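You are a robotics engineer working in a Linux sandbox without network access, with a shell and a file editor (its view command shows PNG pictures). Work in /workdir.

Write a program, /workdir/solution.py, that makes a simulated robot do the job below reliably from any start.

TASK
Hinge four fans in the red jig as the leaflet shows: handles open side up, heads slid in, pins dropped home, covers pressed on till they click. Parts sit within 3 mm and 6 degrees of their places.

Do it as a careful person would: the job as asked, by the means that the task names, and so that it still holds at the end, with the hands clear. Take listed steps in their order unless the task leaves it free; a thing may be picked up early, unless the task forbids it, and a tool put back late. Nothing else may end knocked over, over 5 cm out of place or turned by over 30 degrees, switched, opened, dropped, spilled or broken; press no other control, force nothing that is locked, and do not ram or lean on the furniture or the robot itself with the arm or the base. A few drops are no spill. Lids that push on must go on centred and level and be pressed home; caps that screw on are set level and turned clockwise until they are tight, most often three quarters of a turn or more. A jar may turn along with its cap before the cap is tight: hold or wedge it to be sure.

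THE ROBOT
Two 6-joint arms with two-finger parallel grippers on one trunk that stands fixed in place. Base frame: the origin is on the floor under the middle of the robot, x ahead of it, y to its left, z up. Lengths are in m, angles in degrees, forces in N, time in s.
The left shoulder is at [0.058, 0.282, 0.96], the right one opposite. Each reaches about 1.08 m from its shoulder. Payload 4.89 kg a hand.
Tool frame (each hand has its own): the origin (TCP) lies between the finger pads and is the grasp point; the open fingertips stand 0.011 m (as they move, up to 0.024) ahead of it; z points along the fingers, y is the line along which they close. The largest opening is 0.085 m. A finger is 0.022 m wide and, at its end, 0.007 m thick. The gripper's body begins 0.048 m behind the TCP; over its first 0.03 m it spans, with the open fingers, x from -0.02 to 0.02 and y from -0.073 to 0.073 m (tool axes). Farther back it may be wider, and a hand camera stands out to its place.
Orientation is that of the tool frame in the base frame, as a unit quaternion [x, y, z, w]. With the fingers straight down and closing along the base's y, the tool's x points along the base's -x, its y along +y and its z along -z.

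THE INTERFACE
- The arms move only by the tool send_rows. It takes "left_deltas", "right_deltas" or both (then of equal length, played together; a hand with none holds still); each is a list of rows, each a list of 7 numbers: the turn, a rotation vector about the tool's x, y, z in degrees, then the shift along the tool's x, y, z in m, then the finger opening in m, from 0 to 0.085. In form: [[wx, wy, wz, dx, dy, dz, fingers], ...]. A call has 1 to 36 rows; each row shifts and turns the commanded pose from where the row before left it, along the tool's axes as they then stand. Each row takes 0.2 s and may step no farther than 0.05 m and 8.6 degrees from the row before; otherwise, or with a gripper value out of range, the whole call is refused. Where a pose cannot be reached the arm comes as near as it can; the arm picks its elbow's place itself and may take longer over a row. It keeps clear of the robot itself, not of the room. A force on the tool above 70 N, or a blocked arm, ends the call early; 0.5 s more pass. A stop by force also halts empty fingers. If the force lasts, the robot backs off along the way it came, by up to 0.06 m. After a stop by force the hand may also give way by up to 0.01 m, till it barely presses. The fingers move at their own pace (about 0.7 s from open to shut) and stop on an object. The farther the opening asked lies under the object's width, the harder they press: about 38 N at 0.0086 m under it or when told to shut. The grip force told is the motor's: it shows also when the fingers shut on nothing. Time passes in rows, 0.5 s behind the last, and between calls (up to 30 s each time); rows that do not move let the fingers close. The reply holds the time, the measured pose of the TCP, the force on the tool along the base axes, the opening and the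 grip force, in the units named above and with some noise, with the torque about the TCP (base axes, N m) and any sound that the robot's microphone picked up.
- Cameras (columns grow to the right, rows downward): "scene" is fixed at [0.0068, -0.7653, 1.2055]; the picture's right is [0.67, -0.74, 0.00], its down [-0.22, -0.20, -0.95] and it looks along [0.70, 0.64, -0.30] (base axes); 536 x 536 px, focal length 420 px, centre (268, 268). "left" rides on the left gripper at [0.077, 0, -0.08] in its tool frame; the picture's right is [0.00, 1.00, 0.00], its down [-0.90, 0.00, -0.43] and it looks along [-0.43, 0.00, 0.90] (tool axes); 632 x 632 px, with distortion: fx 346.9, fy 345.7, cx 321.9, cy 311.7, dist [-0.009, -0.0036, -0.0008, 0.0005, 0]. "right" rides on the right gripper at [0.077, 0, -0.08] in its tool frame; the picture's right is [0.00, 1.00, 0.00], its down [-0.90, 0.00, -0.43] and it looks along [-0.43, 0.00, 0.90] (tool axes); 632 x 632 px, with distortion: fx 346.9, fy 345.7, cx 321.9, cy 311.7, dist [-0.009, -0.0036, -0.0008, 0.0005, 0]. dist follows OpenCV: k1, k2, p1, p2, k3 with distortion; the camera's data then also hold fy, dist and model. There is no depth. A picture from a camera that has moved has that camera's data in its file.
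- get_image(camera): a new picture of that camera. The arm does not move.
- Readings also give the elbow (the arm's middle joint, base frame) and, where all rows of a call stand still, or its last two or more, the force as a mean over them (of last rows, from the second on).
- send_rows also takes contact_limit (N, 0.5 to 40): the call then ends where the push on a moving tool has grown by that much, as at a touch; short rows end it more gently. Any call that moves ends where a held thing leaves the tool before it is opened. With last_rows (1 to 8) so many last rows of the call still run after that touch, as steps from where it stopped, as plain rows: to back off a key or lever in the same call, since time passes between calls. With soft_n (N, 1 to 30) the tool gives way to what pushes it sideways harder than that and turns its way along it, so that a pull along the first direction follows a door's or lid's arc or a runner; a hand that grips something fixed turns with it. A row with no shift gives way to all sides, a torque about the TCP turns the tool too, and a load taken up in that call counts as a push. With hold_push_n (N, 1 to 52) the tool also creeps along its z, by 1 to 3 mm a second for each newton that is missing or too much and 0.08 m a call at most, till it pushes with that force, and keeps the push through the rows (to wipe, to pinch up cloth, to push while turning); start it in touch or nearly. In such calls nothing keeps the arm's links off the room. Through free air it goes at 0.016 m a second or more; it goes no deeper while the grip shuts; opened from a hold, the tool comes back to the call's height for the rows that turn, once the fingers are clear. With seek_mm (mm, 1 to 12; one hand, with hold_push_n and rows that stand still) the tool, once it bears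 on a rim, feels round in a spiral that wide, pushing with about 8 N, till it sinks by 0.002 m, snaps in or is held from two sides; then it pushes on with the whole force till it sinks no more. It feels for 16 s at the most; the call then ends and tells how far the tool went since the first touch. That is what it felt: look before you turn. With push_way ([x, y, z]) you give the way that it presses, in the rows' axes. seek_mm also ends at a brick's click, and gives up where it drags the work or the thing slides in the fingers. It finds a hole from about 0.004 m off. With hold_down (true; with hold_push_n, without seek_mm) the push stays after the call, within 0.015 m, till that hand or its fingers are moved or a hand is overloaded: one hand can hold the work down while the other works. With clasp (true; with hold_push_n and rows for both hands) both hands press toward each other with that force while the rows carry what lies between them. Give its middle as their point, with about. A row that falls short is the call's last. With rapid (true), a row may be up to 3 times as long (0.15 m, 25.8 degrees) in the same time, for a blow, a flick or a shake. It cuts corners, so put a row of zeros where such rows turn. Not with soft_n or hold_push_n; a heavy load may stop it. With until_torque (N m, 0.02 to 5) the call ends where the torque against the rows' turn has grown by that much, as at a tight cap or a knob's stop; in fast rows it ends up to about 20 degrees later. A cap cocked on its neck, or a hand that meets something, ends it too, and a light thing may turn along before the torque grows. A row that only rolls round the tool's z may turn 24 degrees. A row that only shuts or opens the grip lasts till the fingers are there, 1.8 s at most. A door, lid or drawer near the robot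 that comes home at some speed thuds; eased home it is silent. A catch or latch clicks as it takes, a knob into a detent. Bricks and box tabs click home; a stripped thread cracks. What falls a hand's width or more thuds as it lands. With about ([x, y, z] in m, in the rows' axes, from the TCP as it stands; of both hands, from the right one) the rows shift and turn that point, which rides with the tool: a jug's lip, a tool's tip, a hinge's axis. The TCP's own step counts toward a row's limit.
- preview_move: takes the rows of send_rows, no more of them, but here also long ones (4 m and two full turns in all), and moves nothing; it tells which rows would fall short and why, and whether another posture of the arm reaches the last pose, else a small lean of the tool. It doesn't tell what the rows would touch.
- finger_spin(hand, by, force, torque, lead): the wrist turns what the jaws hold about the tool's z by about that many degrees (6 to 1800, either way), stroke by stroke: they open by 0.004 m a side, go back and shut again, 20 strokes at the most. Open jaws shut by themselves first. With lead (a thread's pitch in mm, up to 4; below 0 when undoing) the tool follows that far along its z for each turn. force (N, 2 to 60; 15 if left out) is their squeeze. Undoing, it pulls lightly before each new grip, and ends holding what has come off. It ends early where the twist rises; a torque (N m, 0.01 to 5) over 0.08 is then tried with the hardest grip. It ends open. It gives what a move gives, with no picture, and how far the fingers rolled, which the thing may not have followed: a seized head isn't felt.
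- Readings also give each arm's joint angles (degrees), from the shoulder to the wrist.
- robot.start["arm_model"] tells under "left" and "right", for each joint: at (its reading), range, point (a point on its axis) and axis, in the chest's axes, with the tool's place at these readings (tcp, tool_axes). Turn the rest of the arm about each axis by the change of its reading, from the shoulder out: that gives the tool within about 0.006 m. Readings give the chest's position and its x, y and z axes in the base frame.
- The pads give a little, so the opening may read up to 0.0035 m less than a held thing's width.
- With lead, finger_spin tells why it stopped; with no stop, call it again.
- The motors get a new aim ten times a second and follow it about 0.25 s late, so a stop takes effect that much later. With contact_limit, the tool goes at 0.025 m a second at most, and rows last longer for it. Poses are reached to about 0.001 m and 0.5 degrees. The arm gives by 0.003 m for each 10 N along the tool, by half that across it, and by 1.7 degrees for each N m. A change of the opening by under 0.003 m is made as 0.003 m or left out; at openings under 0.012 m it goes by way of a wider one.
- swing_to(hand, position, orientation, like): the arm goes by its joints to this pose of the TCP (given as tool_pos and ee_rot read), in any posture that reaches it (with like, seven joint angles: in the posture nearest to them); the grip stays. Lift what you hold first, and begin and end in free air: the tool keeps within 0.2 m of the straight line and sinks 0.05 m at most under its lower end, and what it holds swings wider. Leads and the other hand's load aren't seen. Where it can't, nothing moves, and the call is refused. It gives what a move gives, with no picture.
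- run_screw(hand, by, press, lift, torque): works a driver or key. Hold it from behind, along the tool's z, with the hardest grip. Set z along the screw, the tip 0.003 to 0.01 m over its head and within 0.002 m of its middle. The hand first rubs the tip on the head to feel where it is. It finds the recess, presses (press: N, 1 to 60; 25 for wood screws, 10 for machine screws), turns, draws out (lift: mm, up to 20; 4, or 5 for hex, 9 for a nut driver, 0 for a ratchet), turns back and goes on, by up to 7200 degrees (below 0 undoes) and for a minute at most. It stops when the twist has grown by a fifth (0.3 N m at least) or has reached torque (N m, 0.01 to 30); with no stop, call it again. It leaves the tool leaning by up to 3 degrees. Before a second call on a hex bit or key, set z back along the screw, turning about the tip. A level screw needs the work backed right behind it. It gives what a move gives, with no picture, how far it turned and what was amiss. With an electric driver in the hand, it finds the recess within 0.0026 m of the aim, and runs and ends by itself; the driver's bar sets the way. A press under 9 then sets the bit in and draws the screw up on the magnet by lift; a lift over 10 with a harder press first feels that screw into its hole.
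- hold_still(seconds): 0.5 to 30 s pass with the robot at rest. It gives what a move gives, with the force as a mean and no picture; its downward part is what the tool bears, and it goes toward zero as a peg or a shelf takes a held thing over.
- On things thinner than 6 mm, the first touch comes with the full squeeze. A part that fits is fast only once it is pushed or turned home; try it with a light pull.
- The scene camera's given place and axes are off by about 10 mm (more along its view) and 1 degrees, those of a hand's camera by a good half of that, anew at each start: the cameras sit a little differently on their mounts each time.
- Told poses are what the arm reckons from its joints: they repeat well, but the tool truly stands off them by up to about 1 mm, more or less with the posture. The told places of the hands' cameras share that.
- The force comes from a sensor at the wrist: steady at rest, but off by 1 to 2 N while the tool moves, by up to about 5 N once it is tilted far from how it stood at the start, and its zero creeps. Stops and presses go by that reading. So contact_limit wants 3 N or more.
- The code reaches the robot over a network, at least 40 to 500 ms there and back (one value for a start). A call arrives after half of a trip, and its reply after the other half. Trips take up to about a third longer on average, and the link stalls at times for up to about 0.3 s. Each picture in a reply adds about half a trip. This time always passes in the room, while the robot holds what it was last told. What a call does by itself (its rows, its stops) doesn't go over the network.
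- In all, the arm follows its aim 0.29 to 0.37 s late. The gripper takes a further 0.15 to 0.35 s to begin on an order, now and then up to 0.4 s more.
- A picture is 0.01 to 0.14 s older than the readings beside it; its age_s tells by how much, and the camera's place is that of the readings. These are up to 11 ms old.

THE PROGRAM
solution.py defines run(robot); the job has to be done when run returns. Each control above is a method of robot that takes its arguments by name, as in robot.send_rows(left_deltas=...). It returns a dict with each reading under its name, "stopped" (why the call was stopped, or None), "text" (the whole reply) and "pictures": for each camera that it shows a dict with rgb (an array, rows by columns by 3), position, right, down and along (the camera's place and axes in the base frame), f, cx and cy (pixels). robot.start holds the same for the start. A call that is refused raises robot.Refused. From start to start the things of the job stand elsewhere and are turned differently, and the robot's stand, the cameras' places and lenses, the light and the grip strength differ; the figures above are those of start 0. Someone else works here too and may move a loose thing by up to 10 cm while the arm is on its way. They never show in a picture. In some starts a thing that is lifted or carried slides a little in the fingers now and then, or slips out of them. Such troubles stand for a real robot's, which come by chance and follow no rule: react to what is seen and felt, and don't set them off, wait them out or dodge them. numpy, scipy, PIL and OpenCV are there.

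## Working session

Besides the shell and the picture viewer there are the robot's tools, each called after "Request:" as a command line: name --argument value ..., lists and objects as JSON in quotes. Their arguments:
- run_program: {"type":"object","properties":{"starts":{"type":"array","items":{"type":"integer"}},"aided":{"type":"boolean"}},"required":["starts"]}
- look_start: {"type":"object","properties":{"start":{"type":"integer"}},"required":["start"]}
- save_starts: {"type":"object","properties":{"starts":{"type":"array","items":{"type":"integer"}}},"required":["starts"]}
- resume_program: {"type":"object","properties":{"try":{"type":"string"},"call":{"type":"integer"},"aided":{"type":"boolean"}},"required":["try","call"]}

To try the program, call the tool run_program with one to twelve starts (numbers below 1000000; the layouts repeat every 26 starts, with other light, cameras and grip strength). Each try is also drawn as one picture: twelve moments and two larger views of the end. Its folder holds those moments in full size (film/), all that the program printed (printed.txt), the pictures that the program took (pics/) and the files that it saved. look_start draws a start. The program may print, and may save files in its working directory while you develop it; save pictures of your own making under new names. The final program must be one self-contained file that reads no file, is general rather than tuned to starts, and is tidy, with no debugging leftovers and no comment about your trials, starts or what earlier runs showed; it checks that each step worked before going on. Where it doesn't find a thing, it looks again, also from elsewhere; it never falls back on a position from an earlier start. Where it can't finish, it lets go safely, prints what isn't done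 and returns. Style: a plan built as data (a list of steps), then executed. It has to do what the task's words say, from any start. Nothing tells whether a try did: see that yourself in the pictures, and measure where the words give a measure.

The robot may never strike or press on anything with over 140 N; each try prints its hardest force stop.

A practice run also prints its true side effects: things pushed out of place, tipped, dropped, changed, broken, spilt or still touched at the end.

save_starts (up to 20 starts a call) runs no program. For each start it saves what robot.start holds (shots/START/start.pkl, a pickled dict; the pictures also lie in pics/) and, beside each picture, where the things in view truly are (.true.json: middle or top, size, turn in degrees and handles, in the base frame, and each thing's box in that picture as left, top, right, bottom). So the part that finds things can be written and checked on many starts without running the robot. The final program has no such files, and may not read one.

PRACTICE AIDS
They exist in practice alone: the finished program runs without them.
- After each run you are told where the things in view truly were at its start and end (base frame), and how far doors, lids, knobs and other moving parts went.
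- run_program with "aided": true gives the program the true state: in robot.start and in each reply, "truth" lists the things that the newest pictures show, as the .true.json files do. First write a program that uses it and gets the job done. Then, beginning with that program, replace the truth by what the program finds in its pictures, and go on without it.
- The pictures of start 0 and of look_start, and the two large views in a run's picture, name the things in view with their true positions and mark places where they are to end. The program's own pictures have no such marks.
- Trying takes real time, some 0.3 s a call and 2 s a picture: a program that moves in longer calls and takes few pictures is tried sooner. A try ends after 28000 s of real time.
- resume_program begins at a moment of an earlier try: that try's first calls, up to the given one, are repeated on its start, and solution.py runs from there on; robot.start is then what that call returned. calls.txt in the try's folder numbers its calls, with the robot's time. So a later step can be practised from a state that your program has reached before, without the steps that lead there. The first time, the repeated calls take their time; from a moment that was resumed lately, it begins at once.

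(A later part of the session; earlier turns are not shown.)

```bash
cd /workdir; cat src/e_parts.py src/f_find.py
```

```text
# ---------------------------------------------------------------------------- the parts

PLAY = 10.0     # the fingers open this much wider than a part

Leg = namedtuple('Leg', 'offset force short')       # of the way into a seat: how hard, and how short it may stop
Start = namedtuple('Start', 'pose play dislike')    # a part is gripped as if it lay in this pose


@dataclass(eq=False)
class Hold:
    """The tool's pose in the frame of a part, and the part's width between the pads."""
    pose: np.ndarray
    width: float
    dislike: float = 0.0

    @property
    def tips(self):
        """The corners of the fingertips in the tool frame."""
        return np.array([(x, y, fingertip(self.width)) for x in (-PAD, PAD) for y in (-self.width / 2, self.width / 2)])

    @cached_property
    def sweep(self):
        """Balls in the part's frame that fill the hand as it comes in and shuts."""
        stages = [(hand_balls(self.width + play), self.pose @ shift(z=-back)) for play, back in ((0, 0), (PLAY, 0), (PLAY, 25))]
        return np.vstack([np.c_[apply(pose, balls[:, :3]), balls[:, 3]] for balls, pose in stages])


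def holds(places, width, depths, tilts):
    """Grips from above across the y axis of each place, with the pads' lowest corner at each depth under it."""
    found = []
    for place, (rank, depth), tilt, flip in product(places, enumerate(depths), sorted(set(tilts)), (0, 180)):
        sine, cosine = abs(np.sin(np.radians(tilt))), np.cos(np.radians(tilt))
        inset = min(PAD, depth / max(2 * sine, 1e-6))
        tips = shift(np.sign(tilt) * (inset - PAD), 0, (depth - inset * sine) / cosine - fingertip(width))
        found.append(Hold(place @ pointing(0, tilt) @ tips @ turn(Z, flip), width, 3 * rank + (place[0, 3] / 28) ** 2))
    return found


def both_ways(*angles):
    return [sign * angle for angle in angles for sign in (1, -1)]


def bar(x, y, start, end, radius):
    """Distance from a round-ended bar along x, below zero inside."""
    return np.hypot(x - np.clip(x, start, end), y) - radius


def lattice(shape, step):
    return np.vstack([box.lattice(step) for box in shape.solids])


class Part:
    """A part in the pose in which it was last seen. Each kind of part tells:

    marks, face, size, turns  light and dark marks on a level face, its middle and size, the turns to try
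    supply, height, stand     where such parts are laid out (x, y, half sizes), how high, and on what
    distance, slack, good     from how far to look, how far a guess may be off, the score of a true fit
    middle, rests, holds      its middle, how it lies on the bench (the usual way first), how it is gripped
    seat, spins, most_drop    its place on the handle, the turns that suit it, from how high it may fall in
    entry, legs, nudges       from where it goes in, along which way, and the shifts to try if it jams
    tolerance                 how far off its seat it may then lie, along and about the axes
    """
    stand, spins, most_drop, creep = (), (0,), 0.0, (3.0, 5.0)
    nudges = (0, 0), (0, 0), (0, 0.8), (0, -0.8), (0.8, 0), (-0.8, 0)

    def __init__(self, pose):
        self.pose, self.lane = pose, None
        self.astray = self.lost = self.searched = False

    def boxes(self, margin=0.0):
        return [box.moved(self.pose, margin) for box in self.shape.solids]

    @property
    def centre(self):
        return apply(self.pose, self.middle)

    @classmethod
    def fitted(cls, pose, views, screens=(), slack=None):
        return fit(cls.shape, pose, views, slack or cls.slack, screens=screens, pivot=levelled(pose, cls.middle))

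    def starts(self):
        """Ways to come at the part, the plainest first."""
        return [Start(self.pose @ turn(Z, spin), play, abs(spin) / 50 + (play < PLAY))
                for play in (PLAY, 4.0) for spin in self.spins]

    def sits_in(self, seat):
        """Whether the part lies in the seat, if perhaps not yet pressed home."""
        face = shift(*self.face)
        return all(np.abs(twist(inverse(seat @ face) @ self.pose @ face)) < self.tolerance)

    def detours(self, end):
        """Ways to the end over the jig, as lists of poses: lengthwise, so that a fall does not upset the part."""
        if abs(self.pose[1, 3] - end[1, 3]) < 70:
            return []
        quarter = 90 * np.sign(wrap(heading(self.pose) - heading(end)) or 1)
        return [[shift(y=y - end[1, 3]) @ end @ turn(Z, sign * quarter)
                 for y in (np.clip(self.pose[1, 3], -230, 230), end[1, 3])] for sign in (1, -1)]


class Handle(Part):
    name, shape = 'handle', handle_shape()
    hull, middle = lattice(shape, 14), (0, 0, HANDLE_TOP / 2)
    face, size, turns = (0, 0, HANDLE_TOP), 62, range(0, 360, 5)
    supply, height = (80, 370, 230, 200), 0.0
    distance, slack, good = 320, (3, 3, 0.7, 0.3, 0.3, 4), 0.75
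    rests = ORIGIN, shift(z=10.5) @ turn(X, 90)
    holds = (holds(grid((-24, 0, 22), z=[HANDLE_TOP - 8]), 21, (12, 5), both_ways(0, 12, 24, 33, 41, 48))
             + holds(grid((-24, 0, 22), z=[HANDLE_TOP / 2], roll=(90, -90)), HANDLE_TOP, (6, 1), both_ways(0, 20, 40))
             + holds(grid((-24, 0, 22), z=[8], roll=[180]), 21, [8], both_ways(0, 20, 40)))
    seat, tolerance, entry = ORIGIN, (1.8, 1.8, 1.8, 2, 2, 2), shift(z=24)
    legs = Leg(shift(z=15), 10, 2), Leg(shift(z=-1), 10, 7.5)

    @staticmethod
    def marks(x, y):
        top, hole = bar(x, y, -46, 46, 10.5), bar(x, y, HINGE_X, HINGE_X, 3.9)
        return np.select([hole < 0, (np.abs(x + 18) < 33) & (np.abs(y) < 4.3), top < 0, top < 4], [-3, -1.2, 1, -0.4])

    def starts(self):
        """Beyond the reach of a square grip the hand leans sideways, and the jaws roll the handle square."""
        point = np.add(self.middle, 4 * self.pose[2, :3])
        return super().starts() + [Start(self.pose @ about(point, turn(X, lean)), PLAY + 0.55 * abs(lean), (lean / 12) ** 2)
                                   for lean in both_ways(7, 13, 18, 23, 28, 33)]


class Head(Part):
    name, shape = 'head', head_shape()
    hull, middle = lattice(shape, 14), (0, 0, 0)
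    face, size, turns = LUG_HOLE, 22, range(0, 360, 15)
    supply, height = (20, -320, 170, 150), 32.0
    stand = [Box((-68, -50, -32), (60, 50, -26)), Box((-50, -4, -32), (-34, 13, -8))]
    distance, slack, good = 280, (3, 3, 1, 0.5, 2, 8), 0.6
    rests = shift(z=DRUM) @ turn(Y, -24.4), shift(z=27.5) @ turn(X, 90), shift(z=DRUM)
    holds = (holds(grid(pitch=range(-180, 180, 9)) @ shift(z=10), 55, (12, 3), [0])
             + holds(grid(pitch=(0, 45, 90, 135)) @ turn(X, 90) @ shift(z=21), 2 * DRUM, [8], both_ways(0, 25))
             + holds(grid(pitch=(0, 45, 90, 135)) @ turn(X, -90) @ shift(z=21), 2 * DRUM, [8], both_ways(0, 25)))
    seat, tolerance = shift(HINGE_X - LUG_HOLE[0], -LUG_HOLE[1], 19.3), (1.4, 1.4, 1.8, 4, 4, 4)
    entry = shift(24, 0, 20)
    legs = Leg(shift(24, 0, 12), 6, 2), Leg(shift(24, 0, 0.5), 6, 1.5), Leg(shift(-3, 0, 0.5), 5, 4.2)

    @staticmethod
    def marks(x, y):
        lug, hole = bar(x, y, 0, 12, 7.0), np.hypot(x, y)
        return np.select([hole < 2.2, hole < 3.4, lug < 0, (lug < 7) & (x < 6)], [-14, 0, 1, -0.25])

    @classmethod
    def fitted(cls, pose, views, screens=(), slack=None):
        swung = hunt(cls.shape, pose, views, about(LUG_HOLE, grid(yaw=span(30, 1.5))))
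        fits = [super(Head, cls).fitted(guess, views, screens, slack) for guess in (pose, swung)]
        return max(fits, key=lambda found: found.score)

    def detours(self, end):
        """Behind the handles, over the rails."""
        return [[shift(8, np.clip(self.pose[1, 3], -215, 215) - end[1, 3]) @ end, shift(8) @ end]]


class Pin(Part):
    name, shape = 'pin', pin_shape()
    hull, middle = lattice(shape, 8), (0, 0, -PIN_LENGTH / 2)
    face, size, turns = NONE, 10, [0]
    supply, height = (-125, 0, 70, 200), 36.0
    stand = [Box((-24, -24, -36), (24, 24, -18))]
    distance, slack, good = 210, (2, 2, 0.7, 1, 1, 1), 0.45
    rests = shift(z=3.5) @ turn(Y, -87), shift(z=PIN_LENGTH)
    holds = (holds([shift(z=-1.25)], 7, (13.5, 6, 2), both_ways(0, 8, 16, 30))
             + holds([shift(z=-2.5) @ turn(Y, 90)], 7, (5, 2.7, 1.7), (0, 15, 28, 40, 52)))
    seat, spins, most_drop = shift(HINGE_X, 0, HANDLE_TOP), sorted(range(-180, 180, 30), key=abs), 18.0
    entry, legs = shift(z=PIN_LENGTH + 7), (Leg(shift(z=PIN_LENGTH + 1.5), 6, 2), Leg(ORIGIN, 5, 2.5))
    nudges = (0, 0), (0, 0), (1.8, 0), (-1.8, 0), (3.6, 0), (-3.6, 0), (0, 1.8), (0, -1.8)
    tolerance, creep = (2, 2, 20, 8, 8, 360), (0.1, 0.2)

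    @staticmethod
    def marks(x, y):
        return np.select([np.hypot(x, y) < 3.3, np.hypot(x, y) < 4.5, np.hypot(x, y) < 9], [1, 0, -0.2])

    @classmethod
    def fitted(cls, pose, views, screens=(), slack=None):
        """The pin is round, so its x axis is set upwards when it lies and ahead when it stands."""
        found = super().fitted(pose, views, screens, slack)
        x, y, _ = found.pose[0 if abs(found.pose[2, 2]) > 0.9 else 2, :3]
        return found._replace(pose=found.pose @ turn(Z, np.degrees(np.arctan2(y, x))))

    def detours(self, end):
        """Along the front of the jig and up beside the lane, never over a handle's open slot."""
        beside = 0.0 if abs(end[1, 3]) < 90 else np.sign(end[1, 3]) * 172
        places = [(-85, self.pose[1, 3]), (-85, beside)] * int(self.pose[0, 3] < -66) + [(35, beside)]
        return [[shift(*np.subtract(place, end[:2, 3])) @ end for place in places]]


class Cover(Part):
    name, shape = 'cover', cover_shape()
    hull, middle = lattice(shape, 14), (0, 0, -1.5)
    face, size, turns = NONE, 68, range(-90, 90, 5)
    supply, height = (-80, 330, 110, 180), 17.0
    stand = [Box((-48, -34, -17), (48, 34, -11)), Box((-48, -34, -17), (-28, 34, -3)), Box((28, -34, -17), (48, 34, -3))]
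    distance, slack, good = 300, (3, 3, 0.7, 0.3, 0.3, 4), 0.75
    rests = shift(z=6),
    holds = (holds(grid((-26, 0, 26)), 20.4, (8.5, 5, 2.3), both_ways(0, 10, 22, 35))
             + holds(grid((-26, 0, 26), z=[-3], roll=[180]), 20.4, (5, 2.3), both_ways(0, 10, 22)))
    seat, tolerance, most_drop = shift(z=HANDLE_TOP + 3), (2, 1.5, 4, 6, 4, 2), 9.0
    entry, legs = shift(0, -24, 20), (Leg(shift(z=20), 6, 2), Leg(shift(z=9), 6, 2), Leg(ORIGIN, 4, 2.6))

    @staticmethod
    def marks(x, y):
        top = bar(x, y, -46, 46, 10.3)
        return np.select([top < 0, top < 2, top < 10], [1, 0, -1])


KINDS = Handle, Head, Pin, Cover


# ---------------------------------------------------------------------------- finding things

def spot_jig(views):
    """Where the red plate roughly lies, or None."""
    sheet = Sheet((800, -100, 12), 500, 700, 5.0)
    votes = sum((2 * red - 1) * seen for red, seen in (sheet.laid(view, 'redness') for view in views))
    x, y = np.meshgrid(span(250, sheet.cell), span(250, sheet.cell))
    half = (PLATE.high - PLATE.low) / 2
    edge = np.maximum(np.abs(x) - half[0], np.abs(y) - half[1])
    pattern = np.select([edge < 0, edge < 25], [1, -1]).astype(np.float32)
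    tries = [(cv2.minMaxLoc(cv2.filter2D(np.sign(votes), -1, rotated(pattern, yaw))), yaw) for yaw in span(40, 2)]
    (_, best, _, (column, row)), yaw = max(tries, key=lambda t: t[0][1])
    if best < 0.5 * np.abs(pattern).sum():
        return None
    return shift(*sheet.points[row, column, :2]) @ turn(Z, yaw) @ shift(-PLATE.low[0] - half[0])


def fit_jig_roughly(view):
    """The jig in one picture, where it may be a finger's width off the origin."""
    pose = hunt(JIG, ORIGIN, [view], grid(span(18, 3), span(18, 3), span(16, 8), yaw=span(3, 1.5)), 3.0)
    pose = hunt(JIG, pose, [view], grid(span(4, 2), span(3, 1.5), span(6, 3), span(1, 1), span(1, 1), span(1, 0.5)))
    return fit(JIG, pose, [view], (20, 20, 20, 2, 2, 4), (5, 4, 3, 2, 1.5, 1.5))


def calibrate(arm, views):
    """Find how the camera truly sits on the hand, as that which makes the jig stand still in all pictures."""
    fits = [(view, fit_jig_roughly(view)) for view in views]
    fits = [(view, inverse(view.pose) @ found.pose) for view, found in fits if found.score > 0.8]
    if len(fits) < 4:
        return False

    def misfit(x):
        jig = apply(frame(x[:3], x[3:6]), PLATE.corners)
        gaps = [apply(view.told @ frame(x[6:9], x[9:]) @ seen, PLATE.corners) - jig for view, seen in fits]
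        return np.r_[np.ravel(gaps), 0.05 * x[6:], jig[0, 2]]

    x = least_squares(misfit, np.zeros(12), loss='soft_l1', f_scale=0.5).x
    arm.mount_error = frame(x[6:9], x[9:])
    jig = fit(JIG, frame(x[:3], x[3:6]), views, (5, 5, 5, 1, 1, 1), (2, 1.5, 1.5))
    if jig.score > 0.75:
        arm.reckon_from(jig.pose)
    return jig.score > 0.75


def likely_places(kind, views, area, count):
    """Poses, the best first, at which the pictures show something like the kind's marks."""
    x, y, half_x, half_y = area
    cell = 1.0 if kind.size < 30 else 1.5
    sheet = Sheet((x, y, kind.height + kind.face[2]), half_x + kind.size, half_y + kind.size, cell)
    layers = [sheet.laid(view, 'grey') for view in views]
    picture = sum(np.sqrt(grey) * seen for grey, seen in layers) / np.maximum(sum(seen for _, seen in layers), 1)
    picture = picture.astype(np.float32)
    axis = cell * span(round(kind.size / cell), 1)
    pattern = kind.marks(*np.meshgrid(axis, axis)).astype(np.float32)
    best, best_turn = np.zeros_like(picture), np.zeros_like(picture)
    for yaw in kind.turns:
        turned = rotated(pattern, yaw)
        weights = np.abs(turned) / np.abs(turned).sum()
        mean, square = cv2.filter2D(picture, -1, weights), cv2.filter2D(picture ** 2, -1, weights)
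        signed = turned / np.abs(turned).sum() - weights * turned.sum() / np.abs(turned).sum()
        likeness = cv2.filter2D(picture, -1, signed) / np.sqrt(np.maximum(square - mean ** 2, 0) + 1.0)
        best_turn[likeness > best] = yaw
        best = np.maximum(best, likeness)
    best[(np.abs(sheet.points[..., :2] - (x, y)) > (half_x, half_y)).any(-1)] = 0
    places = []
    while len(places) < count and best.max() > 0.3:
        row, column = np.unravel_index(best.argmax(), best.shape)
        places.append(shift(*sheet.points[row, column]) @ turn(Z, best_turn[row, column]) @ shift(*-np.array(kind.face)))
        cv2.circle(best, (int(column), int(row)), int(14 / cell), 0, -1)
    return places


def find_parts(kind, views, area):
    """The parts of a kind that the pictures show laid out in the area, the surest first."""
    fits = [kind.fitted(pose, views) for pose in likely_places(kind, views, area, 14)]
    parts = []
    for found in sorted(fits, key=lambda found: -found.score):
        beside_jig = PLATE.distance(found.pose[:3, 3] * (1, 1, 0)) > 5
        if found.score > kind.good and beside_jig and all(apart(part.pose, found.pose)[0] > 0.9 * kind.holds[0].width for part in parts):
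            parts.append(kind(found.pose))
    return parts


def find_stray(part, views, target, known, fixed):
    return None
```

```bash
cd /workdir; cat src/g_moves.py src/i_run.py src/dev_common.py src/dev_drop.py src/dev_gather.py
```

```text
# ---------------------------------------------------------------------------- choosing a carry

BACK_OFF, LIFT = 45.0, 30.0     # the straight way onto a part, and up with it
SEAT, SPOT, MEETING = range(3)  # where a carry ends: in the seat, on a free spot of the bench, at the other hand
DETOUR_COSTS = 0.0, 6.0, 15.0
MEETING_POINT = -20, 220, 165

Take = namedtuple('Take', 'cost arm part start hold')
End = namedtuple('End', 'cost sort pose')


def tightness(spare, room):
    """A cost that grows as reach and room run short, endless where they run out."""
    spare, room = np.maximum(spare, 0), np.maximum(room, 0)
    cost = 1.5 * np.exp(-spare / 15) + 10 * np.exp(-spare / 2) + 3 * np.exp(-room / 2.5) + 10 * np.exp(-room / 0.6)
    return np.where((spare > 0) & (room > 0), cost, np.inf)


def strain(arm, tools, balls, obstacles, most_lean=78):
    """For each tool pose the cost of coming to it along the fingers and of leaving it upwards."""
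    spare, room = np.zeros((2, len(tools)))
    stages = tools, tools @ shift(z=-BACK_OFF), shift(z=LIFT) @ tools
    able = leaning(tools) < most_lean
    spare[able] = np.min([arm.posture(poses[able]).spare for poses in stages], 0)
    able = spare > 0
    for poses in stages[:2]:
        found = arm.clearance(poses[able], balls, obstacles)
        room[able] = found if poses is tools else np.minimum(room[able], found)
        able = room > 0
    return tightness(spare, room) + (leaning(tools) / 35) ** 2 + (1 + tools[:, 0, 0]) / 8


def strains(arm, tools, gaps, obstacles):
    """The same for a table of tool poses with an opening for each column."""
    costs = np.zeros(tools.shape[:2])
    for gap in set(gaps):
        same = gaps == gap
        costs[:, same] = strain(arm, tools[:, same].reshape(-1, 4, 4), hand_balls(gap), obstacles).reshape(len(tools), -1)
    return costs


def tools_at(poses, holds):
    """A table of tool poses, a row for each pose of the part and a column for each hold; and the widths."""
    return np.reshape(poses, (-1, 1, 4, 4)) @ np.array([hold.pose for hold in holds]), np.array([hold.width for hold in holds])


def drop_height(kind, seat, hold):
    """How far above its seat a part has to be let go for the fingertips to stay off the handle."""
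    lowest = apply(seat @ hold.pose, hold.tips)[:, 2].min()
    return max(POCKET_FLOOR + HANDLE_TOP + 1 - lowest, 0) if kind.most_drop else 0.0


@cache
def clashes(hold, kind):
    """While one hand has the part by this hold: the cost of each of the kind's holds for the other."""
    boxes = [box.moved(hold.pose) for play in (0, PLAY) for box in hand_boxes(hold.width + play)]
    facing = np.array([other.pose[:3, 2] @ hold.pose[:3, 2] < 0.25 for other in kind.holds])
    balls, room = np.array([other.sweep for other in kind.holds])[facing], np.zeros(len(facing))
    room[facing] = room_round(balls[..., :3], balls[..., 3], boxes)
    return tightness(np.inf, room - 1)


def ways_to_take(arms, part, obstacles):
    """For each arm and each way to come at the part, the cost of every hold."""
    ways = []
    for start in part.starts():
        tools, widths = tools_at(start.pose, part.holds)
        ways += [(arm, start, strains(arm, tools, widths + start.play, obstacles)[0] + start.dislike) for arm in arms]
        if len(ways) == len(arms) and min(costs.min() for _, _, costs in ways) < 1.5:
            break
    return ways


class Ways:
    """The ways of a kind of part to one seat: straight there, or taken anew from the bench or the other hand."""

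    def __init__(self, arms, kind, seat, obstacles):
        self.arms, self.kind, self.seat, self.obstacles = arms, kind, seat, obstacles
        self.ends, self.tables, self.rest = [], [], {}
        self.allow_more()

    def other(self, arm):
        return self.arms[arm is self.arms[0]]

    def poses(self, sort):
        """The poses of the part at which a carry of this sort may end."""
        kind = self.kind
        if sort == SEAT:
            return self.seat @ grid(yaw=kind.spins)
        if sort == MEETING:
            turns = Rotation.random(1200, random_state=0).as_rotvec(degrees=True)
            return shift(*MEETING_POINT) @ frames(np.c_[0 * turns, turns]) @ shift(*-np.array(kind.middle))
        poses = shift(20, 260) @ grid(span(135, 27), span(216, 27), yaw=range(0, 360, 30)) @ kind.rests[0]
        points = apply(poses, kind.hull)
        room = room_round(points, 0.0, [box for box in self.obstacles if box.corners[:, 2].max() > 1])
        poses = poses[(room > 16) & (points[..., 0].min(1) > BENCH_EDGE + 50)]
        return np.random.default_rng(0).permutation(poses)[:250]

    def table(self, sort, arm, holds):
        """The cost of being there: a row for each end of this sort, a column for each hold."""
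        kind, (tools, widths) = self.kind, tools_at(self.ends[sort], holds)
        if sort == SPOT:
            return strains(arm, tools, widths + PLAY, self.obstacles)
        if sort == SEAT:
            drops = np.array([drop_height(kind, self.seat, hold) for hold in holds])
            lifts = np.array([shift(z=drop + 3 * (drop > 0)) for drop in drops])
            costs = [strains(arm, move @ tools, widths + PLAY, self.obstacles) for move in (lifts, kind.entry)]
            return np.max(costs, 0) + np.abs(kind.spins)[:, None] / 50 + np.where(drops > kind.most_drop, np.inf, 0)
        # At a meeting each arm keeps to its own side.
        costs, facing = np.full(tools.shape[:2], np.inf), -arm.side * tools[..., 1, 2] > 0.45
        body = hand_balls(OPEN)[hand_balls(OPEN)[:, 3] > 20]
        middle = Box((-900, 0, 0), (900, -arm.side * 900, 900), shift(y=MEETING_POINT[1] - arm.side * 50))
        costs[facing] = strain(arm, tools[facing], body, self.obstacles + [UNSEEN, middle], 100) / 3
        return costs

    def onward(self, sort, arm, holds):
        """The cost of all that follows, for the same rows and columns."""
        if sort == SEAT:
            return 0.0
        if sort == SPOT:
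            anew = np.hstack([self.tables[sort][each] + self.rest[each] for each in self.arms])
            return anew.min(1, keepdims=True) + DETOUR_COSTS[sort]
        anew = self.tables[sort][self.other(arm)] + self.rest[self.other(arm)]
        return np.stack([(anew + clashes(hold, self.kind)).min(1) for hold in holds], 1) + DETOUR_COSTS[sort]

    def allow_more(self):
        """Reckon with one more sort of end, and find anew what each hold costs from its grip to the seat."""
        sort, holds = len(self.ends), self.kind.holds
        self.ends.append(self.poses(sort))
        self.tables.append({arm: self.table(sort, arm, holds) for arm in self.arms})
        for _ in range(sort + 1):
            totals = {arm: np.vstack([tables[arm] + self.onward(k, arm, holds) for k, tables in enumerate(self.tables)])
                      for arm in self.arms}
            self.rest = {arm: totals[arm].min(0) + [hold.dislike for hold in holds] for arm in self.arms}

    def cheapest(self, choices):
        """The best of the choices, with more sorts of end allowed as long as they may pay. None if all are endless."""
        best = min(choices(), key=lambda choice: choice.cost)
        if len(self.ends) <= MEETING and best.cost > DETOUR_COSTS[len(self.ends)] * 1.3 + 4:
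            self.allow_more()
            return self.cheapest(choices)
        return best if best.cost < np.inf else None

    def best_take(self, parts):
        """Which of the parts to take next, and how. The nearest goes first, so that none is carried over another."""
        nearest = min(apart(part.pose, self.seat)[0] for part in parts)
        ways = [(part, arm, start, costs + (apart(part.pose, self.seat)[0] - nearest) / 80) for part in parts
                for arm, start, costs in ways_to_take(self.arms, part, self.obstacles) if costs.min() < np.inf]

        def choices():
            for part, arm, start, costs in ways:
                totals = costs + self.rest[arm]
                yield Take(totals.min(), arm, part, start, part.holds[totals.argmin()])

        return self.cheapest(choices) if ways else None

    def best_end(self, arm):
        """Where to bring the part as the arm now holds it."""
        def choices():
            for sort, poses in enumerate(self.ends):
                totals = (self.table(sort, arm, [arm.hold]) + self.onward(sort, arm, [arm.hold]))[:, 0]
                yield End(totals.min(), sort, poses[totals.argmin()])

        return self.cheapest(choices)

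    def best_handover(self, giver):
        """How the other hand best takes the part that the giver holds out."""
        arm, part = self.other(giver), giver.load
        nearest = np.abs(self.ends[MEETING] - part.pose)[:, :3, :3].sum((1, 2)).argmin()
        totals = self.tables[MEETING][arm][nearest] + self.rest[arm] + clashes(giver.hold, self.kind)
        if totals.min() < np.inf:
            return Take(totals.min(), arm, part, Start(part.pose, PLAY, 0.0), part.holds[totals.argmin()])
        return None


# ---------------------------------------------------------------------------- the plan

PLAN = [
    (Job.find_jig,),
    (Job.measure_jig, 'right'), (Job.survey, Pin), (Job.survey, Head),
    (Job.measure_jig, 'left'), (Job.survey, Cover), (Job.survey, Handle),
    *[(Job.mount, Handle, lane) for lane in LANES[::-1]],
    *[(Job.mount, Head, lane) for lane in LANES],
    *[(Job.mount, Pin, lane) for lane in LANES],
    *[(Job.mount, Cover, lane) for lane in LANES[::-1]],
    (Job.park,),
]
TRIES = 6


def run(robot):
    """Take the first step that is not done, until none is left that has a try to spare."""
    job, tries, reasons = Job(robot), Counter(), {}
    while steps := [step for step in PLAN if step not in job.done and tries[step] < TRIES]:
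        step = action, *arguments = steps[0]
        tries[step] += 1
        try:
            action(job, *arguments)
            job.done.add(step)
        except Trouble as trouble:
            reasons[step] = trouble
            job.recover()
    for step in PLAN:
        if step not in job.done:
            print('Not done:', *[getattr(word, '__name__', word) for word in step], '-', reasons.get(step, 'it came undone'))


import pickle, builtins, time, traceback, functools
np.set_printoptions(precision=2, suppress=True, linewidth=200)
_log = open('out.txt', 'w'); _calls = [0]; _views = []; _fits = []; _searches = []
_t = [0]
def say(*a): builtins.print(f'[{_calls[0]} {_t[0]:.0f}]', *a, file=_log, flush=True)
_look = Arm.look
def _logged(self):
    v = _look(self); _calls[0] += 1; v.n = len(_views); v.meta = dict(told=v.told, arm=self.name, gap=self.width, focal=v.focal, centre=v.centre, lens=v.lens, mount=self.mount, mount_error=self.mount_error, call=_calls[0], origin=self.origin)
    _views.append(v.meta); return v
Arm.look = _logged
_read = Arm.read
def _read2(self, reply):
    _read(self, reply)
    if reply is not self.robot.start: _calls[0] += 1
    _t[0] = reply['t']
    h = [l for l in reply['text'].splitlines() if l.startswith('heard')]
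    if reply['stopped'] or h: say('   ', self.name, 'STOP' if reply['stopped'] else '', (reply['stopped'] or '').replace('the force on the tool changed by as much as was asked; the commanded pose now lies on the row\'s line, as far along as the tool got','touch').replace('; the commanded pose is now the measured one',''), *h, 'at', self.pose[:3,3], 'F', self.force, 'w', round(self.width,1))
Arm.read = _read2
_fit = fit
def _name(shape): return next((k.name for k in KINDS if k.shape is shape), 'jig')
def fit(shape, pose, views, *a, **k):
    f = _fit(shape, pose, views, *a, **k)
    if len(views) == 1 and hasattr(views[0], 'n'): _fits.append((views[0].n, _name(shape), f.pose, f.score, f.count))
    return f
def _wrap(cls, name, show):
    old = getattr(cls, name)
    @functools.wraps(old)
    def new(*a, **k):
        pre = show(a, None, None)
        r = old(*a, **k)
        show(a, r, pre if pre is not None else True)
        return r
    setattr(cls, name, new)
def _eul(p): return np.r_[p[:3,3], Rotation.from_matrix(p[:3,:3]).as_euler('xyz', degrees=True)].round(1)
def _s_see(a, r, pre):
    if pre is None: return a[1].pose
    f = max((f for f in _fits if f[0] == a[2].n and f[1] == a[1].name), key=lambda f: f[3])
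    say(f'  see {a[1].name} v{a[2].n}', _eul(a[1].pose), 'd', twist(inverse(pre) @ a[1].pose), 'sc', round(f[3], 2), f[4])
def _s_load(a, r, pre):
    if pre is None: return a[1].hold.pose
    say(f'  load {a[1].load.name} v{a[2].n} d', twist(pre @ inverse(a[1].hold.pose)), 'sc', [round(float(f[3]), 2) for f in _fits[-2:]], 'w', round(a[1].width, 1))
def _s_grip(a, r, pre):
    t = a[1]
    if pre is None: say(f' grip {t.part.name} {t.arm.name} cost {t.cost:.1f} at', _eul(t.part.pose), 'start', round(t.start.dislike, 1), t.start.play, 'hold', t.part.holds.index(t.hold), round(t.hold.dislike, 1), 'lean', round(leaning(t.start.pose @ t.hold.pose)))
def _s_ease(a, r, pre):
    if pre is not None: say('  ease left', round(r, 2), twist(inverse(a[2]) @ a[1].load.pose)[:3], 'F', a[1].force)
def _s_press(a, r, pre):
    if pre is not None: say('  press', a[2], 'N: height over seat', np.round(r, 2))
def _s_end(a, r, pre):
    if pre is not None and (r is None or r.sort): say('  END', r and (['seat', 'spot', 'meeting'][r.sort], round(r.cost, 1)), r and _eul(r.pose))
def _s_survey(a, r, pre):
    if pre is not None: say('survey', a[1].name, [tuple(np.round(_eul(p.pose)[[0,1,2,5]]).astype(int).tolist()) for p in a[0].loose(a[1])])
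def _s_search(a, r, pre):
    if pre is None:
        say('SEARCH', a[1].name, _eul(a[1].pose), 'from v', len(_views))
        _searches.append(dict(kind=a[1].name, pose=a[1].pose, first=len(_views), parts=[(p.name, p.pose, p.lane) for p in a[0].parts if not p.lost], fixed=[(b.low, b.high, b.pose, b.radius) for b in a[0].fixed]))
    else:
        say('FOUND' if not a[1].lost else 'NOT FOUND', a[1].name, _eul(a[1].pose), 'to v', len(_views) - 1)
        _searches[-1].update(last=len(_views), found=None if a[1].lost else a[1].pose)
def _s_named(name):
    def show(a, r, pre):
        if pre is None: say(' ', name.upper())
    return show
for _c, _n, _f in ((Job,'see',_s_see),(Job,'measure_load',_s_load),(Job,'grip',_s_grip),(Job,'ease',_s_ease),(Job,'press',_s_press),(Ways,'best_end',_s_end),(Job,'survey',_s_survey),(Job,'search',_s_search)): _wrap(_c, _n, _f)
for _n in ('put_down', 'drag', 'hand_over'):
    if hasattr(Job, _n): _wrap(Job, _n, _s_named(_n))
def _step(name):
    f = getattr(Job, name)
    @functools.wraps(f)
    def g(job, *a):
        say('STEP', name, *[getattr(x, 'name', x) for x in a]); _jobs[:] = [job]
        try: return f(job, *a)
        except Trouble as e: say('TROUBLE', e); raise
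    setattr(Job, name, g)
_jobs = []
for _n in {s[0].__name__ for s in PLAN}: _step(_n)
PLAN = [(getattr(Job, s[0].__name__),) + tuple(s[1:]) for s in PLAN]
_run = run
def run(robot):
    try: _run(robot)
    except Exception: say(traceback.format_exc()); raise
    finally:
        for a in _jobs[0].arms: say(a.name, 'jig', twist(inverse(a.origin)), 'mount', twist(a.mount_error))
        say('RESULT', sum(s in _jobs[0].done for s in PLAN), 'of', len(PLAN))
        pickle.dump(dict(views=_views, fits=_fits, searches=_searches), open('views.pkl', 'wb'))


class _Dropper:
    def __init__(self, arm, robot, rng, todo): self.arm, self.robot, self.rng, self.todo = arm, robot, rng, todo
    def __getattr__(self, name): return getattr(self.robot, name)
    def send_rows(self, **k):
        arm, key = self.arm, self.arm.name + '_deltas'
        rows = k[key]
        if arm.load is not None and 'contact_limit' not in k and arm.has_grip() and self.todo.get(arm.load.name) and rows[0][6] * 1000 < arm.hold.width - 4:
            moving = [i for i, r in enumerate(rows) if np.abs(r[3:6]).max() > 0.004]
            left = self.todo[arm.load.name]
            if left[0] < len(moving):
                i = max(moving[left.pop(0)] - 1, 0); gap = rows[0][6]
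                rows = (rows + [[0.0] * 6 + [gap]] * 4)[:min(i + 4, 36)]
                rows = rows[:i] + [r[:6] + [float(arm.width + 2.5) / 1000] for r in rows[i:]]
                self.robot.send_rows(**{key: rows}); _calls[0] += 1
                if True:
                    reply = self.robot.send_rows(**{key: [[0.0] * 6 + [gap]] * 3})
                say('EMULATED DROP', arm.load.name)
                return dict(reply, stopped='the held thing left the tool')
            left[0] -= len(moving)
        return self.robot.send_rows(**k)
_init = Job.__init__
def _init2(self, robot):
    _init(self, robot)
    rng = np.random.default_rng(int(np.asarray(robot.start['pictures']['scene']['rgb']).astype(np.int64).sum()) + _SALT)
    todo = {name: [int(v) for v in rng.integers(0, total // _DROPS.get(name, 1), _DROPS.get(name, 0))] for name, total in (('handle', 150), ('head', 95), ('pin', 75), ('cover', 150))}
    for arm in self.arms: arm.robot = _Dropper(arm, robot, rng, todo)
Job.__init__ = _init2
_SALT = 0
_DROPS = dict(handle=1, head=1, pin=1, cover=1)


_DROPS = dict(handle=1, head=1, pin=2, cover=1)
def _search_once(self, part):
    part.searched = True
    x, y = part.centre[:2]
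    arm, views, target = self.arm_over(y), [], np.array([max(x, BENCH_EDGE + 50), y, 15])
    for yaw, tilt in SEARCH_VIEWS:
        views += self.look_from(arm, arm.viewpoint(target, part.distance, yaw, tilt))
        if len(views) == 5: break
Job.search = _search_once
_wrap(Job, 'search', _s_search)
Job.seat = lambda self, kind, lane: shift(0, lane, POCKET_FLOOR) if kind is Handle else (self.mounted(Handle, lane).pose if self.mounted(Handle, lane) else (_ for _ in ()).throw(Trouble('no handle'))) @ kind.seat
TRIES = 2
```

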